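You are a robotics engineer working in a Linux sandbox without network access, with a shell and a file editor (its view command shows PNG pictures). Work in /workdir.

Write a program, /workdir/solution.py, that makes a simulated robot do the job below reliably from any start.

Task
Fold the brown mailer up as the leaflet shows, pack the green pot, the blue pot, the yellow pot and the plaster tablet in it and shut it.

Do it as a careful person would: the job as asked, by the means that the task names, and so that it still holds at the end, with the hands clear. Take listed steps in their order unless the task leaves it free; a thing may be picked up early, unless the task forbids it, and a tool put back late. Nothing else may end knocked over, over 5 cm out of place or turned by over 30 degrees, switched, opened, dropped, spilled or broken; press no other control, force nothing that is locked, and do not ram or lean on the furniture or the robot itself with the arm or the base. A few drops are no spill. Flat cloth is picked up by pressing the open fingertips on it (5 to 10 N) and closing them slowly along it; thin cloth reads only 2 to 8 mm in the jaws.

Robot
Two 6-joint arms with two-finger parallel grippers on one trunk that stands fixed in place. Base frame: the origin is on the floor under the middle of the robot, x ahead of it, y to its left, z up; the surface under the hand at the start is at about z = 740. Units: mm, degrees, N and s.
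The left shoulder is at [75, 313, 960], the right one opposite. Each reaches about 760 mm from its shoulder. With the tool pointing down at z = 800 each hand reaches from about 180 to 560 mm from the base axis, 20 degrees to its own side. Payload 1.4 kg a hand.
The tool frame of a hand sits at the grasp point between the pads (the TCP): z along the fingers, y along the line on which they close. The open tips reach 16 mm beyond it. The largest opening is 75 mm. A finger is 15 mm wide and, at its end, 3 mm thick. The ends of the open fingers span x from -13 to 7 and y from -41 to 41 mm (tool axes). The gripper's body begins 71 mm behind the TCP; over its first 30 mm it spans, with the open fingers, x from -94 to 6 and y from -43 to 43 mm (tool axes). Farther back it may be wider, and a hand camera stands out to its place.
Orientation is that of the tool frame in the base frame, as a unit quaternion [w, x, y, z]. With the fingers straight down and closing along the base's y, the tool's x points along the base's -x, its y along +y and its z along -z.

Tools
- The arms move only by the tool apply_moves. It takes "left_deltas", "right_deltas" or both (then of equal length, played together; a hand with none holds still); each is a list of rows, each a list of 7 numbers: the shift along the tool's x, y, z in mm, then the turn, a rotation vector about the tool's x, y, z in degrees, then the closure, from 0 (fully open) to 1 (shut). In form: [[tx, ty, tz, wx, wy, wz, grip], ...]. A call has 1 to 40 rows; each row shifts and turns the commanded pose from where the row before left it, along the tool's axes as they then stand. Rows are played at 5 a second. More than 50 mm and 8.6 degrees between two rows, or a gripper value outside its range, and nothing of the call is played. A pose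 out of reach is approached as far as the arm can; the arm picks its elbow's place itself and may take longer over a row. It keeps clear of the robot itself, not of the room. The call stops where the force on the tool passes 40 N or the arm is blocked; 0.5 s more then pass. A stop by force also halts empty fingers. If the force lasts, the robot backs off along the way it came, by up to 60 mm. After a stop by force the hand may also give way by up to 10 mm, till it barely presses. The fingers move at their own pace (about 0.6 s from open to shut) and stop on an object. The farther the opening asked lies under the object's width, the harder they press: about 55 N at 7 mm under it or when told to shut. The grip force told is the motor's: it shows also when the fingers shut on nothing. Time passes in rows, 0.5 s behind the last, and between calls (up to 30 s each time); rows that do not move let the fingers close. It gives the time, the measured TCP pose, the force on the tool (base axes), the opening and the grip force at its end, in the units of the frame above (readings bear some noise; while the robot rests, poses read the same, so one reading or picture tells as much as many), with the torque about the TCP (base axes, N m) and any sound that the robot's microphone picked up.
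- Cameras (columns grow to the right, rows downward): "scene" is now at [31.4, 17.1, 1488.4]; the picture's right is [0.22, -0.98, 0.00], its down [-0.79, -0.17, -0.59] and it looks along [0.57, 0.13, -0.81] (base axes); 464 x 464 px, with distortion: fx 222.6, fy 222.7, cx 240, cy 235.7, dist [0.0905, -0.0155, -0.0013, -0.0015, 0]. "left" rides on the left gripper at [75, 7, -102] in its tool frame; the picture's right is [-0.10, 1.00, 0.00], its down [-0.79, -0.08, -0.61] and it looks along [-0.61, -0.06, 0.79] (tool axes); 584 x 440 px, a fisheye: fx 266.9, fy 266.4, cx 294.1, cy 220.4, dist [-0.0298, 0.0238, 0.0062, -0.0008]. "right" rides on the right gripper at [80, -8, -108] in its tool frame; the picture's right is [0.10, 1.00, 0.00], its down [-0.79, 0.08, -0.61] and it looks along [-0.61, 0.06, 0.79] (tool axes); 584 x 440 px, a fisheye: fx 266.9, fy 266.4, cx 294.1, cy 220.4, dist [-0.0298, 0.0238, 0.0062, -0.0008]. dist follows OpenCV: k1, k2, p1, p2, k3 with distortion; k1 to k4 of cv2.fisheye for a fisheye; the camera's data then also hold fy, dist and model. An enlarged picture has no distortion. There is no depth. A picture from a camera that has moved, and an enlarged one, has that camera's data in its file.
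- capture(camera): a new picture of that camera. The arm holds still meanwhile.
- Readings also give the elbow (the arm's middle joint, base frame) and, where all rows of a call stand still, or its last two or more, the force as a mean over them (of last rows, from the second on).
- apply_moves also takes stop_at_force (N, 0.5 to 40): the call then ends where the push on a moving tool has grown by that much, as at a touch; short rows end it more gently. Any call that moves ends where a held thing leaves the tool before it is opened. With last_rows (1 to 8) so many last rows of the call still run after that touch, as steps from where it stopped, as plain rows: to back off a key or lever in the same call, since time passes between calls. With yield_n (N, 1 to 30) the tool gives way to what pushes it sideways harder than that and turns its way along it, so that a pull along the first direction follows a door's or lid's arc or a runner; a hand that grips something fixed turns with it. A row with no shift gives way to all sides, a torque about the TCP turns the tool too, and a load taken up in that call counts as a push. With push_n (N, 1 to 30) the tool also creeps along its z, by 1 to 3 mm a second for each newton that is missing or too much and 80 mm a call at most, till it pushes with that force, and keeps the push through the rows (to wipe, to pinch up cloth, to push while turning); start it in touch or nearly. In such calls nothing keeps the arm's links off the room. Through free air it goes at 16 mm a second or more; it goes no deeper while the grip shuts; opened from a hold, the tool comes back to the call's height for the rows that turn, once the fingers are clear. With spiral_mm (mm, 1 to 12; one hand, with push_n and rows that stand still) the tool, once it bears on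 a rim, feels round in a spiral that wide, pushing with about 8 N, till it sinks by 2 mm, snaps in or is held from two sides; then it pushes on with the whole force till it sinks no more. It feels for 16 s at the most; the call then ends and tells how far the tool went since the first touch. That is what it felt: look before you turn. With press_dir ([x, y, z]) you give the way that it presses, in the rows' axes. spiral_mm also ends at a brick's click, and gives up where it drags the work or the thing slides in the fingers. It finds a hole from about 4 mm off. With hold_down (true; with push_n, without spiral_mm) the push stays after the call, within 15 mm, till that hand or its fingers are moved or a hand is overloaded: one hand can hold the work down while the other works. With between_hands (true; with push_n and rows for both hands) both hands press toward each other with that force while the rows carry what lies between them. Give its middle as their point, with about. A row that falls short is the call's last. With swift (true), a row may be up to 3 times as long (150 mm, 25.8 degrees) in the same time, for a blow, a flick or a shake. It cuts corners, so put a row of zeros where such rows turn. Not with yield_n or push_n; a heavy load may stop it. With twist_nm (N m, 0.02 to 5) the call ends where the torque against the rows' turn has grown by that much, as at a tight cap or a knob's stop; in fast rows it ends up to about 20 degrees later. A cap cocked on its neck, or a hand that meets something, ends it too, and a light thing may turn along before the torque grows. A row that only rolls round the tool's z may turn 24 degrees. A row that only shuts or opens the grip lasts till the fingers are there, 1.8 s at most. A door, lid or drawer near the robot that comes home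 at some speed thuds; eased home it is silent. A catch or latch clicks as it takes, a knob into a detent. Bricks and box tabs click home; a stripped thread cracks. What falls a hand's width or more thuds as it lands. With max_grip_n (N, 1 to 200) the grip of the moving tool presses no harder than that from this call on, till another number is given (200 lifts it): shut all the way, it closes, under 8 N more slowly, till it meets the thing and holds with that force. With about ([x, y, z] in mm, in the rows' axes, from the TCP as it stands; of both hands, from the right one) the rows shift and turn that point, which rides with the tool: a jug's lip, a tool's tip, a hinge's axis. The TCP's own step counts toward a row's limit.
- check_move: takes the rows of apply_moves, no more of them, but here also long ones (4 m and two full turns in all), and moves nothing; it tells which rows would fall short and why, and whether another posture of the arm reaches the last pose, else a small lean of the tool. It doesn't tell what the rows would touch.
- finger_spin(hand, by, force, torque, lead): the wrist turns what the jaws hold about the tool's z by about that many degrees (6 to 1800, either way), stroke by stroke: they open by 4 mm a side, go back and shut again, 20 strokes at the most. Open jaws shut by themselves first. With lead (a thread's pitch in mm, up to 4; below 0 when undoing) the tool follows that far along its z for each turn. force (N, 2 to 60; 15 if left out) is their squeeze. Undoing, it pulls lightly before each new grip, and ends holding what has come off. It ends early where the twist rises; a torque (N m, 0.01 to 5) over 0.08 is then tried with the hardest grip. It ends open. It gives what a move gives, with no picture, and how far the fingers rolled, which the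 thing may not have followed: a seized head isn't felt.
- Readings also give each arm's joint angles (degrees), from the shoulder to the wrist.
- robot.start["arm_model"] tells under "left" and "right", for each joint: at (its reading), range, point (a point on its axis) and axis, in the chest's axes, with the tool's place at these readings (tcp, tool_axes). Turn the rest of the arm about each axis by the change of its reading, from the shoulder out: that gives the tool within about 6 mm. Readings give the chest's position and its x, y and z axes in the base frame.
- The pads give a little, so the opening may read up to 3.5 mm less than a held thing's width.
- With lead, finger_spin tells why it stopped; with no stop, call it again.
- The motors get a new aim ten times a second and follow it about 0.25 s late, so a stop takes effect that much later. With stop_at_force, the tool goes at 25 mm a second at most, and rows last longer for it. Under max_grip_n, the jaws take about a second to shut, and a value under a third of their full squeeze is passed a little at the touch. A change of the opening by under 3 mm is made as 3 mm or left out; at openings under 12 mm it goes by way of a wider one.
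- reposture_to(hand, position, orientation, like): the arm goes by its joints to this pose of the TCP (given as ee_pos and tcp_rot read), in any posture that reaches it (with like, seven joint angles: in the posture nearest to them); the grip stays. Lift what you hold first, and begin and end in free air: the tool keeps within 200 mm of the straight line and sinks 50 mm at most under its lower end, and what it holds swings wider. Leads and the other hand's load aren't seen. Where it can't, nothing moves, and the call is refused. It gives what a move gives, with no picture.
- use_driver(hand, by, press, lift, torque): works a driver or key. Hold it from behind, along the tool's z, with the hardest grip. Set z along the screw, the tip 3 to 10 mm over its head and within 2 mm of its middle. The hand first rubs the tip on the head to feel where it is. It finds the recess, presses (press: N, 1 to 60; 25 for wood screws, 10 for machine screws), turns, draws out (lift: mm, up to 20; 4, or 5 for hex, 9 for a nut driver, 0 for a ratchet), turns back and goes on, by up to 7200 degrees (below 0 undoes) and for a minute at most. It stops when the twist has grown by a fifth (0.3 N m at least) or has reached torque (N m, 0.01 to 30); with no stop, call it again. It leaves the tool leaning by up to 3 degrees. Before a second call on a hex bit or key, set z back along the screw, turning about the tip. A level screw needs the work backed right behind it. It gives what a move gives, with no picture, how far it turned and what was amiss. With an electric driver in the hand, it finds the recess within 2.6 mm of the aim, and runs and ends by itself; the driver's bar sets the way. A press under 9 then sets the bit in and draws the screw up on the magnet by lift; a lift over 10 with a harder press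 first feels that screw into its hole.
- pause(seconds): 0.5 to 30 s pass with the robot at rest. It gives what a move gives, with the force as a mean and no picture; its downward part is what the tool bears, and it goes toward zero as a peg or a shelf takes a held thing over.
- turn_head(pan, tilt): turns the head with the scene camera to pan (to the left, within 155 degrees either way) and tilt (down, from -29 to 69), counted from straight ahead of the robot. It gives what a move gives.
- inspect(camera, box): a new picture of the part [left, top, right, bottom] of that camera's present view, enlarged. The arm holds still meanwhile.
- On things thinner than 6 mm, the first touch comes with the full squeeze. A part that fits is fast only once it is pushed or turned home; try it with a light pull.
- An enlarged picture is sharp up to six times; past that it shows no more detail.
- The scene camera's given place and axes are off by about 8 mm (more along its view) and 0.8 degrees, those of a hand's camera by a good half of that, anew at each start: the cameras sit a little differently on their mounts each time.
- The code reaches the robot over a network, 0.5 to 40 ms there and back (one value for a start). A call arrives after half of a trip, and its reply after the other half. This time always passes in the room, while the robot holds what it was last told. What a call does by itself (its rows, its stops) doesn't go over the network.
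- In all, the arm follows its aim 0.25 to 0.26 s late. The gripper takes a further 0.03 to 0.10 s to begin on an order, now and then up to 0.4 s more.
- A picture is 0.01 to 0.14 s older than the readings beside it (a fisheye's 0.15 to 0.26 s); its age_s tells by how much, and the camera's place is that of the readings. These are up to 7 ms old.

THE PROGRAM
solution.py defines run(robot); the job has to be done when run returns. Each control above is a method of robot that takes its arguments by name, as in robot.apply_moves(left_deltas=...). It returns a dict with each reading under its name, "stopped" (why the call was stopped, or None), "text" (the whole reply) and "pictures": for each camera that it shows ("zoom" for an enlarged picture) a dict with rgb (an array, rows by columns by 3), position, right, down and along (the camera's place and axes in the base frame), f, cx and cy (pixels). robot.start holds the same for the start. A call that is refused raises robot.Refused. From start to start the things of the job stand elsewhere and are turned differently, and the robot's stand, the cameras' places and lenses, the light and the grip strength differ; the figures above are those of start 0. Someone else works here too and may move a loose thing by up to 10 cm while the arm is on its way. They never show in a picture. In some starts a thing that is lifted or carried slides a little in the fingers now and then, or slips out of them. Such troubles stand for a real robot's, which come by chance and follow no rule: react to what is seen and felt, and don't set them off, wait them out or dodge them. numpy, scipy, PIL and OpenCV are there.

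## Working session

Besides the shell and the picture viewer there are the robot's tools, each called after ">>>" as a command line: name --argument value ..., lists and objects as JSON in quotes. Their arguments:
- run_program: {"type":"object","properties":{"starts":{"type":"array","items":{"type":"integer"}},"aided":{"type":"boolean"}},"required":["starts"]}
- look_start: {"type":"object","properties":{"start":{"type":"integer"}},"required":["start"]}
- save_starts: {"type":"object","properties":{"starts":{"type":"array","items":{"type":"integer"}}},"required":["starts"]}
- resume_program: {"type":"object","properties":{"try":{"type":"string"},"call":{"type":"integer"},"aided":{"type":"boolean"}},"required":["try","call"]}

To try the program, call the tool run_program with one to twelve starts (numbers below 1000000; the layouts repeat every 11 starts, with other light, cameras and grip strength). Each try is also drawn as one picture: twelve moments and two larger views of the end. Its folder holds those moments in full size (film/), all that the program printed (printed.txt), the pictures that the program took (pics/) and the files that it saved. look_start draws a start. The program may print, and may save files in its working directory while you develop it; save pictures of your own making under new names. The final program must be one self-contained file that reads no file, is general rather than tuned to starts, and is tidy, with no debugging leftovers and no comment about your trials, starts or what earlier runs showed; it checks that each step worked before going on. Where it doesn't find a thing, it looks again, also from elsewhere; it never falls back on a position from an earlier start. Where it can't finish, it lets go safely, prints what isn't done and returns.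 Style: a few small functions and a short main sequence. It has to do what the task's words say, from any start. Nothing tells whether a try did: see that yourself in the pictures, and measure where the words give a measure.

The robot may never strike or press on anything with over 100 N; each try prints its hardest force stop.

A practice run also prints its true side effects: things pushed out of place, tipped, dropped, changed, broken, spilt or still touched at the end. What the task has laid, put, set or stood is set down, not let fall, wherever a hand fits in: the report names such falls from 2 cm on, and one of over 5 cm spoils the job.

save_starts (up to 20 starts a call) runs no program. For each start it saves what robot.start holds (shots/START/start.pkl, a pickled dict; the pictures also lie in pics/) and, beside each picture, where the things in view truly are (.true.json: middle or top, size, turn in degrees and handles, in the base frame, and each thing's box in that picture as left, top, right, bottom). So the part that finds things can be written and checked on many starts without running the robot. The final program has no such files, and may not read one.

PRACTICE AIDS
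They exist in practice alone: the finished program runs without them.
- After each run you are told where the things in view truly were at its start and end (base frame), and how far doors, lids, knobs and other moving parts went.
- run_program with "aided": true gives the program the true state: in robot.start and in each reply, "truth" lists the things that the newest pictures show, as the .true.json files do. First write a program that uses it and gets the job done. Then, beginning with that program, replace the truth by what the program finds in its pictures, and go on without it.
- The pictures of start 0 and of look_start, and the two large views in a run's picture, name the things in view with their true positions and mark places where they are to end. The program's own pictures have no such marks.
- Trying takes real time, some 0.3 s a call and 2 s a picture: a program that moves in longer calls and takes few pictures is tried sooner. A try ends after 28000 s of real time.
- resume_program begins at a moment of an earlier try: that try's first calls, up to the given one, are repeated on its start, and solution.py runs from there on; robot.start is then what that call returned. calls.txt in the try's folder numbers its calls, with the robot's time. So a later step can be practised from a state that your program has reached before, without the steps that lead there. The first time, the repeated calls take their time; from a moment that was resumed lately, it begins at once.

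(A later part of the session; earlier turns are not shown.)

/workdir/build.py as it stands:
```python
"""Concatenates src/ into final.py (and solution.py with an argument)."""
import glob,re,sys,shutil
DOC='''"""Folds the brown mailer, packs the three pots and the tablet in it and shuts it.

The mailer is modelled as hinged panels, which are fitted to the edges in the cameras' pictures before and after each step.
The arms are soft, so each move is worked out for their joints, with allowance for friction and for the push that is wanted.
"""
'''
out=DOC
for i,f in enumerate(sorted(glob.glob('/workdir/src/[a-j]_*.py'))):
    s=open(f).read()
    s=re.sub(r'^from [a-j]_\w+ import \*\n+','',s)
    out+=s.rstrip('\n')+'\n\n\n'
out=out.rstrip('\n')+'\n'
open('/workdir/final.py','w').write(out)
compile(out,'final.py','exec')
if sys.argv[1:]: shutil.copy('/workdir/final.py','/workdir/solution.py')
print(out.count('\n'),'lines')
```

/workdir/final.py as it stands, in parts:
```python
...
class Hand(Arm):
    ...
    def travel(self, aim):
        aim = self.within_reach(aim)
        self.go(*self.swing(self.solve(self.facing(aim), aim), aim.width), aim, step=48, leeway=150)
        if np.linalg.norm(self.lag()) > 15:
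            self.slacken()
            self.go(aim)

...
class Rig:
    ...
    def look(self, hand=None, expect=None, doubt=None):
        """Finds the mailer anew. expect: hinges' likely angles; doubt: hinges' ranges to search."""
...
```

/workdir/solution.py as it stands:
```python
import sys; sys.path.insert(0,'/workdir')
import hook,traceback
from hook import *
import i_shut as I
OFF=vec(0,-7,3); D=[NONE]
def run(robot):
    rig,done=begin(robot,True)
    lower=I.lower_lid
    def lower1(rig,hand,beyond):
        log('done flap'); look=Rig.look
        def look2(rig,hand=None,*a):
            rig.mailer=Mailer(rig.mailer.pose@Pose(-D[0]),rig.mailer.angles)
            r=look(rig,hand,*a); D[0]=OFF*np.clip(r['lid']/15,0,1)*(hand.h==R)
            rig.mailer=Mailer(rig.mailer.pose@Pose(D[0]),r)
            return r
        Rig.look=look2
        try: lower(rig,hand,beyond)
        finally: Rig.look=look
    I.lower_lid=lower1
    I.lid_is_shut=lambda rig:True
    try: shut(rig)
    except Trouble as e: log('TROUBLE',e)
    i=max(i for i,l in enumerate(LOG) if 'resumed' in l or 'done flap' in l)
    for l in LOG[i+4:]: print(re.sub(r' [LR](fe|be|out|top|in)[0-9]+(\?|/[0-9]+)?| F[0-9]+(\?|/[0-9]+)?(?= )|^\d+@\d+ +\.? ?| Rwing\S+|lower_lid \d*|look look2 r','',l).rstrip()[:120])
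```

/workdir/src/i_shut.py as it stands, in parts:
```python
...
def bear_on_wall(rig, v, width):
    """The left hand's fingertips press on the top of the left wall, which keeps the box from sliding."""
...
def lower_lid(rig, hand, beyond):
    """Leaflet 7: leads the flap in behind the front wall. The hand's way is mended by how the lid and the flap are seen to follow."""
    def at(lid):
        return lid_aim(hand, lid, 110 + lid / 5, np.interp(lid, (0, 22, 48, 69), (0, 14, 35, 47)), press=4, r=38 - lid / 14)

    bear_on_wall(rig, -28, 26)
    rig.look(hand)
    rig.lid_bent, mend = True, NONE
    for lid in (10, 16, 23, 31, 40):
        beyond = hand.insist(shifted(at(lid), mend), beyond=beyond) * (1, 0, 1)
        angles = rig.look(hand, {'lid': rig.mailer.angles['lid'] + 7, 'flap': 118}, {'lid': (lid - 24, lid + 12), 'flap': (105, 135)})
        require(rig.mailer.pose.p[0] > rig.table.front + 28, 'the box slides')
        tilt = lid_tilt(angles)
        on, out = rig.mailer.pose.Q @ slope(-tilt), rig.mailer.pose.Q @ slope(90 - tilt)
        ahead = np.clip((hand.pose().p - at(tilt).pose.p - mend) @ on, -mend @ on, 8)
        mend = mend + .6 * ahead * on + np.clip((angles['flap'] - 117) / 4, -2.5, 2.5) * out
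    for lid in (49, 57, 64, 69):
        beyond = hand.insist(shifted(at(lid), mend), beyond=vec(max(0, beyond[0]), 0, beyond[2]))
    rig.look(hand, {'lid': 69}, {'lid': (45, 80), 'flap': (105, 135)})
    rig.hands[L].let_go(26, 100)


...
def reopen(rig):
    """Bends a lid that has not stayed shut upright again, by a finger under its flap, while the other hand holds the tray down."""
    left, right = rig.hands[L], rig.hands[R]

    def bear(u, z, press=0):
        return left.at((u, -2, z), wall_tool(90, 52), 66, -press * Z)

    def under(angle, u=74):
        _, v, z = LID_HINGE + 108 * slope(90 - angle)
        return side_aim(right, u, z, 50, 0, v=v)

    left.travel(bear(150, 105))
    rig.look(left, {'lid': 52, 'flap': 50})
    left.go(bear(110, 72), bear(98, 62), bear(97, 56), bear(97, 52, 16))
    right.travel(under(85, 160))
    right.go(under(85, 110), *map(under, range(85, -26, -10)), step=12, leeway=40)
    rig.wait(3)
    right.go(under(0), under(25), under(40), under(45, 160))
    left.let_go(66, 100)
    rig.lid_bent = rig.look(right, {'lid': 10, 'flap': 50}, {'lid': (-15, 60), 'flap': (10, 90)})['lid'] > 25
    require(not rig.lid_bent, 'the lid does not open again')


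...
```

>>> resume_program --try "093_start73" --call 425 --aided true

```text
start 73: the program ran to its end; ended at 785 s after 91 calls; force stops 0; side effects: none; picture: runs/105_start73/film.png
truly, at the start (base frame, mm): brown mailer middle [482.0, 59.0, 741.0], turned 135.0 degrees; green pot middle [510.0, 243.0, 754.0], turned 5.0 degrees; brown mailer inside top [479.0, 57.0, 743.0], turned 135.0 degrees; blue pot middle [625.0, 227.0, 754.0], turned -115.0 degrees; yellow pot middle [387.0, -287.0, 754.0], turned 50.0 degrees; plaster tablet middle [548.0, -275.0, 750.0], turned -179.0 degrees; tall blue weir middle [550.0, -500.0, 784.0], turned -90.0 degrees; low green weir middle [550.0, -460.0, 774.0], turned -90.0 degrees; middle yellow weir middle [550.0, -540.0, 779.0], turned -90.0 degrees; brown mailer right inner wall middle [349.0, 190.0, 741.0], turned to 0.0 degrees (shut 90.0, open 0.0); trap lid middle [438.0, -695.0, 753.0], turned -90.0 degrees; brown mailer right front ear middle [447.0, 196.0, 741.0], turned to -0.0 degrees (shut 90.0, open 0.0); brown mailer right wall top middle [369.0, 170.0, 741.0], turned to 0.0 degrees (shut 90.0, open 0.0); plate middle [730.0, 590.0, 831.0], turned 90.0 degrees; brown mailer right outer wall middle [390.0, 150.0, 741.0], turned to -0.0 degrees (shut 90.0, open 0.0)
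truly, at the end (base frame, mm): brown mailer middle [416.0, -42.0, 741.0], turned -92.0 degrees; green pot middle [417.0, -100.0, 757.0], turned -80.0 degrees; brown mailer inside top [420.0, -42.0, 743.0], turned -92.0 degrees; blue pot middle [414.0, -64.0, 757.0], turned 168.0 degrees; yellow pot middle [418.0, -28.0, 757.0], turned 129.0 degrees; plaster tablet middle [421.0, 6.0, 753.0], turned 177.0 degrees; brown mailer left wall top middle [420.0, 58.0, 793.0], turned to 82.4 degrees (shut 90.0, open 0.0); brown mailer left front ear middle [392.0, 59.0, 766.0], turned to 89.4 degrees (shut 90.0, open 0.0); brown mailer left outer wall middle [420.0, 61.0, 767.0], turned to 89.5 degrees (shut 90.0, open 0.0); brown mailer left inner wall middle [420.0, 54.0, 769.0], turned to 96.8 degrees (shut 90.0, open 0.0); brown mailer right wall top middle [412.0, -142.0, 793.0], turned to 80.8 degrees (shut 90.0, open 0.0); brown mailer left lid wing middle [420.0, 47.0, 772.0], turned to 99.4 degrees (shut 90.0, open 0.0); brown mailer lid middle [417.0, -42.0, 790.0], turned to 91.3 degrees (shut 90.0, open 0.0); brown mailer front wall middle [367.0, -40.0, 767.0], turned to 89.0 degrees (shut 90.0, open 0.0); brown mailer tuck flap middle [370.0, -40.0, 766.0], turned to 88.2 degrees (shut 90.0, open 0.0); brown mailer right front ear middle [384.0, -141.0, 766.0], turned to 89.4 degrees (shut 90.0, open 0.0)
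truly, parts that move: brown mailer right inner wall turns from 90 (shut) to 0 (open) degrees: 0 at the start, 0 to 98.3 on the way, 98.3 at the end; brown mailer right front ear turns from 90 (shut) to 0 (open) degrees: -0 at the start, -0 to 89.5 on the way, 89.4 at the end; brown mailer right wall top turns from 90 (shut) to 0 (open) degrees: 0 at the start, 0 to 80.9 on the way, 80.8 at the end; brown mailer right outer wall turns from 90 (shut) to 0 (open) degrees: -0 at the start, -0 to 89.5 on the way, 89.5 at the end; brown mailer right lid wing turns from 90 (shut) to 0 (open) degrees: 93.6 at the start, 93.5 to 93.6 on the way, 93.5 at the end; brown mailer left lid wing turns from 90 (shut) to 0 (open) degrees: 0.1 at the start, 0.1 to 166.1 on the way, 99.4 at the end; brown mailer tuck flap turns from 90 (shut) to 0 (open) degrees: -1 at the start, -1.1 to 126.3 on the way, 88.2 at the end; brown mailer left wall top turns from 90 (shut) to 0 (open) degrees: 79.9 at the start, 79.9 to 82.4 on the way, 82.4 at the end
bear_on_wall 183 l [ 98 -26  70] off [0 1 0] w25.7 F 4
bear_on_wall 184 l [ 97 -29  55] off [0 1 5] w25.7 F 16
 q0.92 [411 -40 -90] err [ 3.1 -1.5 -0.2] B92? lid3 flap107/112 Lwing99
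 r [ 35  -1 140] off [  2  -4 -11] w38.2 F 8 lid9 flap116
 q0.88 [410 -38 -90] err [ 1.7  0.4 -0.2] B93? lid7 flap114 Lwing100
 r [ 35  -4 133] off [ 3 -1 -8] w38.2 F 9 lid12
 q0.89 [409 -38 -90] err [ 1.   0.6 -0.2] B93? lid10 flap115 Lwing98
 r [ 35 -13 121] off [ 3  4 -3] w38.0 F 9 lid18
 q0.86 [409 -37 -90] err [ 0.9  1.1 -0.2] B93? lid15 flap116 Lwing95/100
 r [ 35 -24 107] off [3 9 2] w35.6 F 6 lid27
 q0.78 [408 -37 -90] err [-0.1  1.  -0.3] B93? lid24 flap117 Lwing93/100
 r [ 35 -34  91] off [3 3 0] w35.6 F 6 lid44 flap106
 q0.83 [407 -37 -90] err [-1.5  1.2 -0.4] B93? lid40/44 flap108 Lwing91/100
 r [ 35 -29  78] off [  6  -9 -11] w33.3 F 5 lid61
 r [ 35 -24  76] off [  6 -15 -14] w32.5 F 8 lid66 Lwing102
 r [ 35 -19  70] off [  8 -17 -17] w33.0 F 10 lid72 flap109 Lwing108
 r [ 35 -15  67] off [  8 -18 -17] w32.5 F 9 lid75 flap113 Lwing111
 q0.93 [409 -40 -90] err [ 0.1 -1.9 -0.4] B91? lid80/74 flap126/113 Lwing91/111
 l [169 -20 125] off [ 1 -1 -1] w25.7 F 4
press_lid 221 r [ 35 -18  66] off [ 1  5 -2] w49.9 F 4 lid80 flap98
press_lid 222 r [ 35 -20  51] off [ 3  6 -1] w69.7 F 13 lid91 flap88
press_lid 224 r [ 35 -19 155] off [ 3  0 -2] w69.7 F 4 Lwing99
```

```bash
cd /workdir && python3 - <<'EOF'
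s=open('src/i_shut.py').read()
s=s.replace("beyond=vec(max(0, beyond[0]), 0, beyond[2])","beyond=vec(max(5, beyond[0]), 0, beyond[2])")
old=s[s.index("    def bear(u, z, press=0):"):s.index("    def under(angle")]
s=s.replace(old,"")
old=s[s.index("    left.travel(bear(150, 105))"):s.index("    right.travel(under(85, 160))")]
s=s.replace(old,"    rig.look(expect={'lid': 45, 'flap': 70}, doubt={'lid': (10, 80), 'flap': (40, 90)})\n    bear_on_wall(rig, -2, 66)\n")
open('src/i_shut.py','w').write(s)
EOF
sed -n '/^def reopen/,$p' src/i_shut.py; sh dryall.sh "400 25 0 -40 0" "400 25 0 -55 0" "400 -45 0 -40 -4" "400 -45 0 -55 -4" "400 25 0 -40 -6" "495 25 0 20 0"
```

```text
def reopen(rig):
    """Bends a lid that has not stayed shut upright again, by a finger under its flap, while the other hand holds the tray down."""
    left, right = rig.hands[L], rig.hands[R]

    def under(angle, u=74):
        _, v, z = LID_HINGE + 108 * slope(90 - angle)
        return side_aim(right, u, z, 50, 0, v=v)

    rig.look(expect={'lid': 45, 'flap': 70}, doubt={'lid': (10, 80), 'flap': (40, 90)})
    bear_on_wall(rig, -2, 66)
    right.travel(under(85, 160))
    right.go(under(85, 110), *map(under, range(85, -26, -10)), step=12, leeway=40)
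    rig.wait(3)
    right.go(under(0), under(25), under(40), under(45, 160))
    left.let_go(66, 100)
    rig.lid_bent = rig.look(right, {'lid': 10, 'flap': 50}, {'lid': (-15, 60), 'flap': (10, 90)})['lid'] > 25
    require(not rig.lid_bent, 'the lid does not open again')


def lid_is_shut(rig):
    """Seen from the side, no card may stand out over the box or in front of it."""
    hand = rig.hands[R]
    rig.hands[L].home()
    hand.travel(hand.at((190, -40, 130), wall_tool(90, 30), OPEN))
    rig.look(hand)
    view = rig.from_hand(hand)
    hand.home()
    lines = np.linspace((-92, -45, 66), (-92, 45, 66), 30), np.linspace((-60, -63, 14), (60, -63, 14), 30)
    return all((sample(view.brown, view.project(rig.mailer.pose(P))[None]) > .55).mean() < .15 for P in lines)


def shut(rig):
    """Leaflet 6 and 7: the left wing, the flap, and the lid."""
    left, right = rig.hands[L], rig.hands[R]
    if rig.lid_bent:
        if lid_is_shut(rig):
            return
        reopen(rig)
    if rig.tries:
        (straighten if rig.mailer.angles['right wing'] > 80 else partial(fold_wing, h=R))(rig)
    hold_lid(rig, right, 45)
    pinch_wing(rig, left)
    crease_flap(rig, right)
    soften_flap(rig, right)
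    beyond = fold_flap(rig, right)
    leave_wing(rig, left)
    require(78 < rig.look(left, doubt={'left wing': (40, 160)})['left wing'] < 135, 'the left wing does not stand right')
    lower_lid(rig, right, beyond)
    press_lid(rig, right)
    require(lid_is_shut(rig), 'the lid is not shut')
cmd 400.0 25.0 [0.0, -40.0, 0.0] calls 231 time 513
phys 400.0 25.0 [0.0, -40.0, 0.0] calls 231 time 482
cmd 400.0 25.0 [0.0, -55.0, 0.0] calls 231 time 510
phys 400.0 25.0 [0.0, -55.0, 0.0] calls 231 time 479
cmd 400.0 -45.0 [0.0, -40.0, -4.0] calls 233 time 511
phys 400.0 -45.0 [0.0, -40.0, -4.0] calls 233 time 478
cmd 400.0 -45.0 [0.0, -55.0, -4.0] calls 233 time 510
phys 400.0 -45.0 [0.0, -55.0, -4.0] calls 233 time 478
cmd 400.0 25.0 [0.0, -40.0, -6.0] calls 231 time 512
phys 400.0 25.0 [0.0, -40.0, -6.0] calls 231 time 481
cmd 495.0 25.0 [0.0, 20.0, 0.0] calls 231 time 513
phys 495.0 25.0 [0.0, 20.0, 0.0] calls 231 time 479
```

```bash
cd /workdir; cp -r src src_106; python3 build.py x; wc -l solution.py; ls runs | tail -5
```

```text
1847 lines
1847 solution.py
101_start73
102_start73
103_start73
104_start73
105_start73
```

```bash
cd /workdir; cat src/i_shut.py src/j_main.py
```

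```text
from h_fold import *

# ---------------------------------------------------------------- packing and shutting

BERTHS = dict(zip(THINGS, ((50, 55), (9, 19), (-27, -15), (-61, -48))))      # where along the tray each is lowered, and slid to
LID_HINGE = vec(0, 48.5, 52.7)


def straighten(rig):
    """Slides the tray back to its place."""
    rig.look()
    work, hand = work_places(rig)[2], rig.hands[L if rig.mailer.pose.p[1] > -100 else R]
    off = rig.mailer.pose.minus(work)
    if np.abs(off[:2]).max() > 15 or abs(off[5]) > 4:
        hold_front(rig, hand, 30, 55)
        hand.insist(*(rig.holder.at(0, 87, 2, between(rig.mailer.pose, work, t)) for t in (.3, .6, .85, 1, 1)))
        rig.mailer, rig.holder.frame = Mailer(work, rig.mailer.angles), work
        release(rig, 87)
        rig.look()


def in_tray(rig, name):
    middle = rig.mailer.pose.p
    score, thing = find_thing(rig.from_head(grid(middle, 130, 130).reshape(-1, 3)), name, middle, 110, shade=1)
    return score > .4 and (np.abs(rig.mailer.pose.inv()(thing.p)[:2]) < (90, 45)).all()


def put_in(rig, name):
    """Brings a thing round the lid's wing and lowers it into the tray, with the wrist leaning away from the lid.

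    It passes over the wall with room to spare, as it may have slid down between the fingers."""
    hand, held = pick(rig, name, search(rig, [name])[name])
    side, (above, berth), way = SIGN[hand.h], BERTHS[name], rig.load.way
    start, yaw = rig.mailer.pose.inv()(way[0][0]), yaw_of(rig.mailer.pose) - side * 92

    def at(u, v, z):
        foot = rig.mailer.pose((u, v, z))
        aim = carrying(hand, held, foot, yaw)
        return aim._replace(pose=aim.pose.moved(np.r_[NONE, 8 * rig.mailer.pose.Q[:, 0]], foot))

    stops = [(rig.mailer.pose((side * 240, start[1], 0)), way[0][1]), (rig.mailer.pose((side * 235, -35, 0)), yaw)]
    for stop in stops if abs(start[0]) < 235 and start[1] > -10 else stops[1:]:
        carry(hand, held, *stop)
        way.append(stop)
    hand.go(at(side * 190, -25, 84), at(above, -6, 84), step=25)
    rig.look(hand)
    require(hand.width() > 20, f'the {name} slipped out')
    beyond = hand.insist(at(above, 3, 70)) * (1, 1, 0)
    hand.go(*(shifted(at(above, 3, z), beyond) for z in (40, 22, 14)), step=9)
    beyond = hand.insist(at(berth, 3, 13), beyond=beyond, step=6) * (1, 1, 0)
    hand.go(*(shifted(at(berth, 3, z), beyond) for z in (12, 7, 2)), step=9)
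    rig.load = None
    hand.let_go(hand.width() + 9, 0, vec(0, -6, 75))
    hand.go(shifted(hand.aim, rig.mailer.pose.Q @ (side * 200 - berth, -40, 20)), step=30, leeway=50)


def pack(rig, name):
    straighten(rig)
    if not in_tray(rig, name):
        put_in(rig, name)
        require(in_tray(rig, name), f'the {name} is not in the tray')


def flap_aim(hand, u, angle, width, back=0, press=0, hinge=(50, 147)):
    """Jaws on the tuck flap, which leans forward by an angle."""
    Q = wall_tool(90 - angle, 30)
    return hand.at(vec(u, *hinge) + 17 * slope(90 - angle) - back * Q[:, 2], Q, width, -press * Z)


def hold_lid(rig, hand, u):
    """Pinches the flap and stands the lid upright."""
    def at(width, back):
        angles = rig.mailer.angles
        angle = lid_tilt(angles) + angles['flap']
        Q = wall_tool(90 - np.clip(angle, back / 4, 70), 30)
        return hand.at(rig.mailer.place('lid', u, 194.4) + 17 * slope(90 - angle) - back * wall_tool(90 - angle, 30)[:, 2], Q, width)

    rig.look()
    hand.travel(at(42, 70))
    rig.look(hand)
    hand.go(at(42, 65), at(42, 40), *(at(w, 0) for w in (42, 26, 15, 7, 0, 0)), step=20)
    require(1 < hand.width() < 5, 'the lid is not in the hand')
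    flap = min(50, rig.mailer.angles['flap']) * (rig.mailer.angles['flap'] > 20)
    hand.go(flap_aim(hand, u, flap, 0), flap_aim(hand, u, flap, 0, press=6), step=8)
    rig.look(expect={'lid': 90 - rig.mailer.angles['back'], 'flap': flap})


def wing_aim(hand, u, v, width=45, force=NONE, z=98):
    """The place is that of the front finger."""
    return hand.at((u, v, z), end_tool(33, 8), width, vec(*force, 0)[:3], finger=-Y)


def pinch_wing(rig, hand):
    """A finger sweeps the wing round from behind, and the jaws press it flat against the lid."""
    hand.travel(wing_aim(hand, 195, 72, z=140))
    rig.look(hand)
    hand.go(wing_aim(hand, 155, 70, z=110), wing_aim(hand, 121, 67), step=20)
    hand.go(*(wing_aim(hand, u, v, 45, force) for u, v, *force in
              ((121, 40, 0, -2.5), (119, 27, -1, -2.5), (111, 19, -2.5, -1.5), (99, 17, -3, 0), (85, 20, -3, 1), (76, 26, -2, 2))), step=10)
    beyond = hand.insist(wing_aim(hand, 74, 27, 36, (-2, 2))) @ rig.mailer.pose.Q[:, 0] * rig.mailer.pose.Q[:, 0]
    hand.go(*(shifted(wing_aim(hand, 74, v, w, (0, 0, -press)), beyond) for v, w, press in ((29, 26, 0), (34, 17, 0), (39, 8, 0), (39, 8, 4))), step=10)
    rig.mailer.angles[hand.h + ' wing'] = 165


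def leave_wing(rig, hand):
    hand.go(*(wing_aim(hand, *stop) for stop in ((75, 35, 18), (77, 29, 30), (83, 21, 40), (108, 17))),
            wing_aim(hand, 143, 17, z=118), wing_aim(hand, 215, 10, z=150), step=20)
    rig.mailer.angles[hand.h + ' wing'] = 98


def fold_wing(rig, h):
    """Leaflet 6: one wing."""
    name, holder = h + ' wing', rig.hands[OTHER[h]]
    straighten(rig)
    hold_lid(rig, holder, 35)
    pinch_wing(rig, rig.hands[h])
    rig.wait(3)
    leave_wing(rig, rig.hands[h])
    holder.let_go(30, 60, vec(90, 0, 35))
    require(rig.look(doubt={name: (0, 130)})[name] > 83, f'the {name} does not stay in')


def lid_aim(hand, lid, flap, pitch, spare=1, press=0, r=33):
    """One finger is behind the lid and one on the flap, which they hold folded; pitch is the hand's, forward."""
    edge = LID_HINGE + 35 * X + 94 * slope(90 - lid)
    p, behind = edge + r * slope(90 - lid - flap) - 2.5 * slope(-lid - flap), slope(180 - lid)
    width = (edge + 1.5 * behind - p) @ behind / (slope(180 - pitch) @ behind) + spare
    return hand.at(p, wall_tool(90 - pitch, 28), width, press * slope(-min(90, lid + flap)), finger=-Y)


def crease_flap(rig, hand):
    """Leaflet 6: bends the flap forward as far as the wrist goes, and lets go of it."""
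    hand.go(*(flap_aim(hand, 45, a, 0, press=5, hinge=(50 + a / 25, 147)) for a in np.linspace(rig.mailer.angles['flap'], 74, 8)))
    rig.wait(3)
    hand.go(*(flap_aim(hand, 45, *stop) for stop in ((63, 0), (52, 0), (42, 0), (42, 22), (42, 22), (42, 22, 50), (42, 22, 80))), step=25)


def press_flap(rig, hand):
    """Presses the creased flap down level, with the other finger behind the lid. Gives how far beyond its aim the hand has to go."""
    hand.travel(shifted(lid_aim(hand, 0, 10, 0, 36), rig.mailer.pose.Q @ (25, 0, 40)))
    angles = rig.look(hand, {'flap': 50}, {'flap': (0, 80)})
    require(angles['flap'] > 25, 'the flap does not stay bent')
    lid = np.clip(lid_tilt(angles) + 1, 0, 10)
    hand.go(lid_aim(hand, lid, 10, 0, 36), lid_aim(hand, lid, 30, 0, 24), step=11)
    aims = [lid_aim(hand, max(lid + 1, flap / 16), flap, 0, spare, press, 35) for flap, spare, press in
            ((50, 16, 1.5), (66, 10, 4), (80, 7, 5), (90, 4, 5), (96, 3, 5))]
    beyond = hand.insist(*aims) * Z
    hand.go(shifted(aims[-1], beyond + 4 * rig.mailer.pose.Q[:, 1]), step=6)
    return beyond


def soften_flap(rig, hand):
    """Folds the flap well beyond a right angle and lets it spring back: a stiff one cannot be set to an angle."""
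    press_flap(rig, hand)
    for _ in range(12):
        if hand.tip()[2] > 122:
            hand.go(shifted(hand.aim, -4 * Z), step=5)
    rig.wait(2)
    hand.let_go(70, 0, 70 * Z)


def fold_flap(rig, hand):
    """Takes the flap between the fingers. With a smaller angle their press tips the lid forward, with a larger one the wing is trapped."""
    beyond = press_flap(rig, hand)
    for _ in range(10):
        short = 109.5 - rig.look(hand, {'flap': 106}, {'flap': (35, 135)})['flap']
        if abs(short) < 3.6:
            return beyond
        require(-9 < short < 30, 'the flap is not held as it should be')
        hand.go(shifted(hand.aim, np.clip(.6 * short, -6, 2.5) * (.5 * rig.mailer.pose.Q[:, 1] - Z)), step=5)
    raise Trouble('the flap does not follow the finger')


def bear_on_wall(rig, v, width):
    """The left hand's fingertips press on the top of the left wall, which keeps the box from sliding."""
    hand = rig.hands[L]

    def at(u, z, press=0):
        return hand.at((u, v, z), end_tool(45, 0), width, -press * Z)

    hand.travel(at(150, 105))
    rig.look(hand)
    beyond = hand.insist(at(115, 78), at(98, 69), step=20) * (1, 1, 0)
    hand.go(*(shifted(at(97, *stop), beyond) for stop in ((63,), (57,), (55, 14))), step=10)


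def lid_tilt(angles):
    return angles['back'] + angles['lid'] - 90


def lower_lid(rig, hand, beyond):
    """Leaflet 7: leads the flap in behind the front wall. The hand's way is mended by how the lid and the flap are seen to follow."""
    def at(lid):
        return lid_aim(hand, lid, 110 + lid / 5, np.interp(lid, (0, 22, 48, 69), (0, 14, 35, 47)), press=4, r=38 - lid / 14)

    bear_on_wall(rig, -28, 26)
    rig.look(hand)
    rig.lid_bent, mend = True, NONE
    for lid in (10, 16, 23, 31, 40):
        beyond = hand.insist(shifted(at(lid), mend), beyond=beyond) * (1, 0, 1)
        angles = rig.look(hand, {'lid': rig.mailer.angles['lid'] + 7, 'flap': 118}, {'lid': (lid - 24, lid + 12), 'flap': (105, 135)})
        require(rig.mailer.pose.p[0] > rig.table.front + 28, 'the box slides')
        tilt = lid_tilt(angles)
        on, out = rig.mailer.pose.Q @ slope(-tilt), rig.mailer.pose.Q @ slope(90 - tilt)
        ahead = np.clip((hand.pose().p - at(tilt).pose.p - mend) @ on, -mend @ on, 8)
        mend = mend + .6 * ahead * on + np.clip((angles['flap'] - 117) / 4, -2.5, 2.5) * out
    for lid in (49, 57, 64, 69):
        beyond = hand.insist(shifted(at(lid), mend), beyond=vec(max(5, beyond[0]), 0, beyond[2]))
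    rig.look(hand, {'lid': 69}, {'lid': (45, 80), 'flap': (105, 135)})
    rig.hands[L].let_go(26, 100)


def press_lid(rig, hand):
    """Leaflet 7: the rear finger presses the lid home while the front one leaves the flap."""
    def on_top(lid, press=0, pitch=0, width=70, r=68, rise=0):
        p = LID_HINGE + (35, 0, rise) + r * slope(90 - lid) - 2 * slope(-lid)
        return hand.at(p, wall_tool(90 - pitch, 28), width, -press * Z, finger=Y)

    _, v, z = rig.mailer.pose.inv()(hand.pose()(fingertip(hand.pose().Q, hand.width(), rig.mailer.pose.Q[:, 1]))) - LID_HINGE
    felt, r = np.clip(np.degrees(np.arctan2(-v, z)), 69, 78), np.clip(np.hypot(v, z), 55, 72)
    hand.go(on_top(felt + 2, 4, 35, 39, (r + 68) / 2), on_top(felt + 5, 4, 20, 43), on_top(felt + 9, 4, 5, 50), step=10)
    hand.go(on_top(87, 5), on_top(92, 7), on_top(93, 10), step=6)
    rig.wait(5)
    hand.go(*(on_top(90, rise=rise) for rise in (0, 30, 100)))
    rig.mailer.angles.update({'lid': 91, 'flap': 90, 'left wing': 95, 'right wing': 95})


def reopen(rig):
    """Bends a lid that has not stayed shut upright again, by a finger under its flap, while the other hand holds the tray down."""
    left, right = rig.hands[L], rig.hands[R]

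    def under(angle, u=74):
        _, v, z = LID_HINGE + 108 * slope(90 - angle)
        return side_aim(right, u, z, 50, 0, v=v)

    rig.look(expect={'lid': 45, 'flap': 70}, doubt={'lid': (10, 80), 'flap': (40, 90)})
    bear_on_wall(rig, -2, 66)
    right.travel(under(85, 160))
    right.go(under(85, 110), *map(under, range(85, -26, -10)), step=12, leeway=40)
    rig.wait(3)
    right.go(under(0), under(25), under(40), under(45, 160))
    left.let_go(66, 100)
    rig.lid_bent = rig.look(right, {'lid': 10, 'flap': 50}, {'lid': (-15, 60), 'flap': (10, 90)})['lid'] > 25
    require(not rig.lid_bent, 'the lid does not open again')


def lid_is_shut(rig):
    """Seen from the side, no card may stand out over the box or in front of it."""
    hand = rig.hands[R]
    rig.hands[L].home()
    hand.travel(hand.at((190, -40, 130), wall_tool(90, 30), OPEN))
    rig.look(hand)
    view = rig.from_hand(hand)
    hand.home()
    lines = np.linspace((-92, -45, 66), (-92, 45, 66), 30), np.linspace((-60, -63, 14), (60, -63, 14), 30)
    return all((sample(view.brown, view.project(rig.mailer.pose(P))[None]) > .55).mean() < .15 for P in lines)


def shut(rig):
    """Leaflet 6 and 7: the left wing, the flap, and the lid."""
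    left, right = rig.hands[L], rig.hands[R]
    if rig.lid_bent:
        if lid_is_shut(rig):
            return
        reopen(rig)
    if rig.tries:
        (straighten if rig.mailer.angles['right wing'] > 80 else partial(fold_wing, h=R))(rig)
    hold_lid(rig, right, 45)
    pinch_wing(rig, left)
    crease_flap(rig, right)
    soften_flap(rig, right)
    beyond = fold_flap(rig, right)
    leave_wing(rig, left)
    require(78 < rig.look(left, doubt={'left wing': (40, 160)})['left wing'] < 135, 'the left wing does not stand right')
    lower_lid(rig, right, beyond)
    press_lid(rig, right)
    require(lid_is_shut(rig), 'the lid is not shut')
from i_shut import *

# ---------------------------------------------------------------- the job

def put_back(rig):
    """Returns a thing that is still in a hand to where it came from."""
    load, rig.load = rig.load, None
    if load and load.hand.width() > 20:
        hand, held, way = load
        hand.go(carrying(hand, held, (hand.pose() @ held).p * (1, 1, 0) + (TABLE + 70) * Z, bearing(hand.aim.pose.Q[:, 1])))
        for stop in way[::-1]:
            carry(hand, held, *stop, 70)
        set_down(rig, hand, held, *way[0])


def lower_mailer(rig):
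    """Sets the mailer down if the holder has it lifted."""
    holder, rig.holder = rig.holder, None
    if holder and holder.hand.width() > 1 and holder.hand.pose().p[2] > TABLE + 60:
        holder.go((45, 75, 0), (20, 85, 0), (0, 85, 5))


def succeeds(rig, what, action):
    try:
        action()
        return True
    except (Trouble, rig.robot.Refused) as trouble:
        print(f'{what}: {trouble}')
        return False


def make_safe(rig):
    """Sets down what the hands hold and takes them clear; if that fails, by a steeper way."""
    first, second = sorted(rig.hands.values(), key=lambda hand: any(user and user.hand is hand for user in (rig.holder, rig.load)))
    for hand in first, second:
        hand.slacken()
    for back in (80, 0, 40):
        actions = partial(first.withdraw, back), partial(put_back, rig), partial(lower_mailer, rig), partial(second.withdraw, back)
        if all([succeeds(rig, 'letting go', action) for action in actions]):
            return


def measure_anew(rig, hinges):
    """Measures hinges that a failed step may have moved: with the head, and with the hand on their side."""
    doubt = dict.fromkeys(hinges, (0, 125))
    rig.look(expect={name: min(rig.mailer.angles[name], rest) for name, rest in WALLS.items() if name in hinges}, doubt=doubt)
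    for h, hand in rig.hands.items():
        if any(name.startswith(h) for name in hinges):
            hand.travel(hand.at((265, -5, 85), side_tool(45, 25), 0, frame=work_places(rig)[1]))
            rig.look(hand, doubt=doubt)
            hand.home()


def attempt(rig, what, step, hinges):
    """Tries a step a few times."""
    def once():
        if rig.tries and hinges:
            measure_anew(rig, hinges)
        step(rig)

    for rig.tries in range(4):
        if succeeds(rig, what, once):
            return True
        make_safe(rig)
    return False


WALLS = {'back': 68, 'front': 46}     # as they spring back
STEPS = [('finding the mailer', survey, []),
         ('making room', clear_table, []),
         ('raising the front and back walls', raise_walls, [*WALLS]),
         ('folding the right ears in', partial(fold_ears, h=R), [*WALLS, 'right front ear', 'right back ear']),
         ('creasing the right wall', crease_side, [*WALLS, 'right outer']),
         ('folding the left ears in', partial(fold_ears, h=L), [*WALLS, 'left front ear', 'left back ear']),
         ('rolling the right wall over', roll_right, [*WALLS, 'right outer', 'right top', 'right inner']),
         ('rolling the left wall over', roll_left, ['left outer', 'left top', 'left inner']),
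         *[(f'packing the {name}', partial(pack, name=name), ['lid']) for name in THINGS],
         ('folding the right wing', partial(fold_wing, h=R), ['lid', 'flap', 'right wing']),
         ('shutting the lid', shut, ['lid', 'flap', 'right wing', 'left wing'])]


def run(robot):
    rig = Rig(robot)
    for i, step in enumerate(STEPS):
        if not attempt(rig, *step):
            print('Not done:', '; '.join(what for what, _, _ in STEPS[i:]))
            return
    print('The mailer is folded, packed and shut.')
```

```bash
cd /workdir; cat main_dev.py; cat hook.py; cat slg.sh; cat lg.py | head -40
```

```text
import sys; sys.path.insert(0,'/workdir')
import hook,traceback,random
from hook import *
FUZZ=0
KEYS='survey clear walls earsR side earsL rollR rollL green blue yellow tablet wing shut'.split()
MOVES=dict(walls=23,earsR=8,side=6,earsL=14,rollR=17,rollL=13,straight=11,green=10,blue=10,yellow=10,tablet=10,wing=10,shut=32)
def shots(rig):
    try: rig.from_head(grid(rig.mailer.pose.p,220,220).reshape(-1,3))
    except Exception: pass
LEFT=[0]; move2=Rig.move
def fuzzed(rig,ways,*a,**o):
    move2(rig,ways,*a,**o); LEFT[0]-=1
    if LEFT[0]==0:
        for h in ways: h.slacken()
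        raise Trouble('INJECTED')
Rig.move=fuzzed
def run(robot):
    rig,done=begin(robot,True); fails=[]
    J.print=lambda *a:log('PRINT',str(a)[:200])
    rnd=random.Random(os.getcwd()+str(robot.start['left_ee_pos'])+str(robot.start['pictures']['scene']['position']) if not done else 0)
    for name,(what,step,hinges) in list(zip(KEYS,STEPS))[KEYS.index(done)+1 if done else 0:]:
        LEFT[0]=0
        if FUZZ and name in MOVES and (name=='shut' or rnd.random()<FUZZ): LEFT[0]=rnd.randint(12 if name=='shut' else 2,MOVES[name])
        def f(rig):
            if fails.count(name)>=3: raise SystemExit
            try: step(rig)
            except Trouble as e: LEFT[0]=0; fails.append(name); log('TROUBLE',name,str(e)[:90]); shots(rig); raise
        try:
            if not attempt(rig,what,f,hinges): break
        except SystemExit: break
        except Exception: log(traceback.format_exc()); print(traceback.format_exc()[-400:]); break
        LEFT[0]=0; checkpoint(rig,name)
    else: print('all done')
    print('last',name,'fails',*fails)
"""Development wrapper: logs truth beside estimates, saves states and the data of each look."""
import sys,pickle,glob,os,io,re; sys.path.insert(0,'/workdir/src')
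import j_main as J, f_move as F, g_lay as G
from j_main import *
np.set_printoptions(precision=1,suppress=True,linewidth=220)
TN={n:'brown mailer '+{'front':'front wall','back':'back wall','flap':'tuck flap'}.get(n,n.replace('outer','outer wall').replace('inner','inner wall').replace('top','wall top').replace('wing','lid wing')) for n in HINGES}
short=lambda n:n.replace('left ','L').replace('right ','R').replace('front ear','fe').replace('back ear','be').replace('outer','out').replace('inner','in').replace('front','F').replace('back','B')
class Spy:
    def __init__(s,robot,n=0): s.r=robot; s.n=n; s.start=robot.start; s.Refused=robot.Refused; s.truth={}; s.t=robot.start['clock']
    def __getattr__(s,name):
        def f(**k):
            r=getattr(s.r,name)(**k); s.n+=name!='check_move'; s.t=r.get('clock',s.t)
            if name in('capture','inspect'): s.truth.update({t['name']:t for t in r.get('truth',[])})
            for k in r:
                if 'leant' in k or 'out of reach' in k or k=='heard': log('  !',k,str(r[k])[:110])
            return r
        return f
LOG=[]; SPY=None; SAVE=True
def log(*a):
    s=io.StringIO(); print(f'{SPY.n}@{SPY.t:.0f}',*a,file=s); LOG.append(s.getvalue())
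    with open('log.txt','a') as f: f.write(s.getvalue())
def truth_of(T):
    t=T.get('brown mailer'); return (on_table(*t['centre'][:2],t['yaw']) if t else None),{n:T[TN[n]]['now'] for n in HINGES if TN[n] in T and 'now' in T[TN[n]]}
look0,settle0=Rig.look,F.settle; VIEWS=[]
def settle1(views,m,doubt):
    r=settle0(views,m,doubt); VIEWS.append(([(v.lens,v.pose,v.spheres) for v in views],m,doubt,r)); return r
F.settle=settle1
def look1(rig,hand=None,expect=None,doubt=None):
    SPY.truth={}; VIEWS.clear()
    try: return look0(rig,hand,expect,doubt)
    finally:
        if VIEWS:
            m,q=max((v[3] for v in VIEWS),key=lambda r:r[1]); tp,ta=truth_of(SPY.truth)
            if SAVE: pickle.dump((VIEWS[0],tp,ta,getattr(rig,'gauge',None)),open(f'look{SPY.n:04d}.pkl','wb'))
            e=(getattr(rig,'gauge',Pose())@m.pose).minus(tp)[[0,1,5]] if tp else ''
            log('look',sys._getframe(1).f_code.co_name,hand.h[0] if hand else '-',f'q{q:.2f}'+'*'*(len(VIEWS)>1),np.round([*m.pose.p[:2],yaw_of(m.pose)]).astype(int),'err',e,' '.join(f'{short(n)}{a:.0f}'+(f'/{ta[n]:.0f}' if n in ta and abs(ta[n]-a)>3 else '' if n in ta else '?') for n,a in m.angles.items() if abs(a)>4 or abs(ta.get(n,0))>4))
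Rig.look=look1
SEEN={}
def changes(rig):
    ta=truth_of({t['name']:t for t in rig.reply.get('truth',[])})[1]; out=[]
    for n,a in ta.items():
        if abs(a-SEEN.get(n,0))>1.9: out.append(f'{short(n)}{a:.0f}'); SEEN[n]=a
    return ' '.join(out)
move0=Rig.move
def move1(rig,ways,*a,**o):
    f=sys._getframe(1)
    while f.f_code.co_name in('go','travel','move1','let_go','home','insist','move','fuzzed','<lambda>'): f=f.f_back
    try: move0(rig,ways,*a,**o)
    finally:
        for hand in ways:
            M=rig.mailer.pose; want=hand.mirror*M.inv()(hand.aim.pose(hand.aim.tip)); T={t['name']:t for t in rig.reply.get('truth',[])}
            log('  .',f.f_code.co_name,f.f_lineno,hand.h[0],np.round(want).astype(int),'off',np.round(hand.tip()-want).astype(int),f'w{hand.width():.1f}','F',round(np.linalg.norm(rig.reply[hand.h+'_ft_force'])),changes(rig),*(['idle',np.round(rig.hands[OTHER[hand.h]].tip()).astype(int)] if f.f_code.co_name in('roll_side',) else []))
Rig.move=move1
cal0=G.calibrate
def cal1(arms,blank,S):
    r=cal0(arms,blank,S); rig=arms[L].rig; tp=truth_of(SPY.truth)[0]
    if tp: rig.gauge=tp@r[0].inv()
    log('cal',len(S),round(r[2].cost),r[0].minus(tp)[[0,1,5]] if tp else '',r[1].p,*[(a.error,(a.told_mount.inv()@a.mount).p) for a in arms.values()]); return r
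G.calibrate=cal1
def checkpoint(rig,name):
    rig.wait(.5); r,rig.robot=rig.robot,None; rep=rig.reply; rig.reply={k:v for k,v in rep.items() if k!='pictures'}
    if SAVE: pickle.dump((rig,SPY.n,name),open(f'state_{name}.pkl','wb'))
    rig.robot=r; log('== done',name,time.strftime('%X'))
def begin(robot,resume=None):
    global SPY
    if robot.start['clock']>0 and resume:
        for f in sorted(glob.glob('/workdir/runs/*/state_*.pkl'))[::-1]:
            rig,n,name=pickle.load(open(f,'rb'))
            if abs(rig.reply['clock']-robot.start['clock'])<.25 and np.allclose(rig.reply['left_ee_pos'],robot.start['left_ee_pos'],atol=1.5):
                SPY=rig.robot=Spy(robot,n); log('resumed',f); return rig,name
        raise SystemExit('no state')
    SPY=Spy(robot); return Rig(SPY),None

import i_shut as I
shut0=I.lid_is_shut
def shut1(rig):
    r=shut0(rig); log('SHUT?',r); return r
I.lid_is_shut=shut1
python3 lg.py "$@" | sed -E 's/ [LR](fe|be|out|top|in)[0-9]+(\?|\/[0-9]+)?//g; s/ F[0-9]+(\?|\/[0-9]+)? / /; s/^[0-9]+@[0-9]+ //; s/^\. //' | cut -c1-120
"""python3 lg.py RUN [start|all] [from-step] [to-step] [regex]"""
import sys,glob,re
run=sys.argv[1]; a=sys.argv[2:]+[None]*4
for d in sorted(glob.glob(f'/workdir/runs/{run}_start*'),key=lambda d:int(d.split('start')[1])):
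    if a[0] not in(None,'all') and d.split('start')[1] not in a[0].split(','): continue
    L=open(d+'/log.txt').read().split('\n'); print('#',d.split('/')[-1])
    if not a[1]:
        print(' '.join(l.split()[3]+':'+l.split()[0] for l in L if '== done' in l))
        for l in L:
            if 'TROUBLE' in l or 'leant' in l or 'Error' in l or 'letting go' in l or 'out of reach' in l: print(l[:400])
        continue
    on=a[1]=='-'
    for l in L:
        if on and (not a[3] or re.search(a[3],l)): print(re.sub(r' +',' ',l).replace('[ ','[')[:400])
        if f'== done {a[1]} ' in l: on=True
        if a[2] and f'== done {a[2]} ' in l: break
```

```bash
cd /workdir; cp main_dev.py solution.py; df -h /workdir | tail -1
```

```text
/dev/vda        252G   20G   63G  24% /
```

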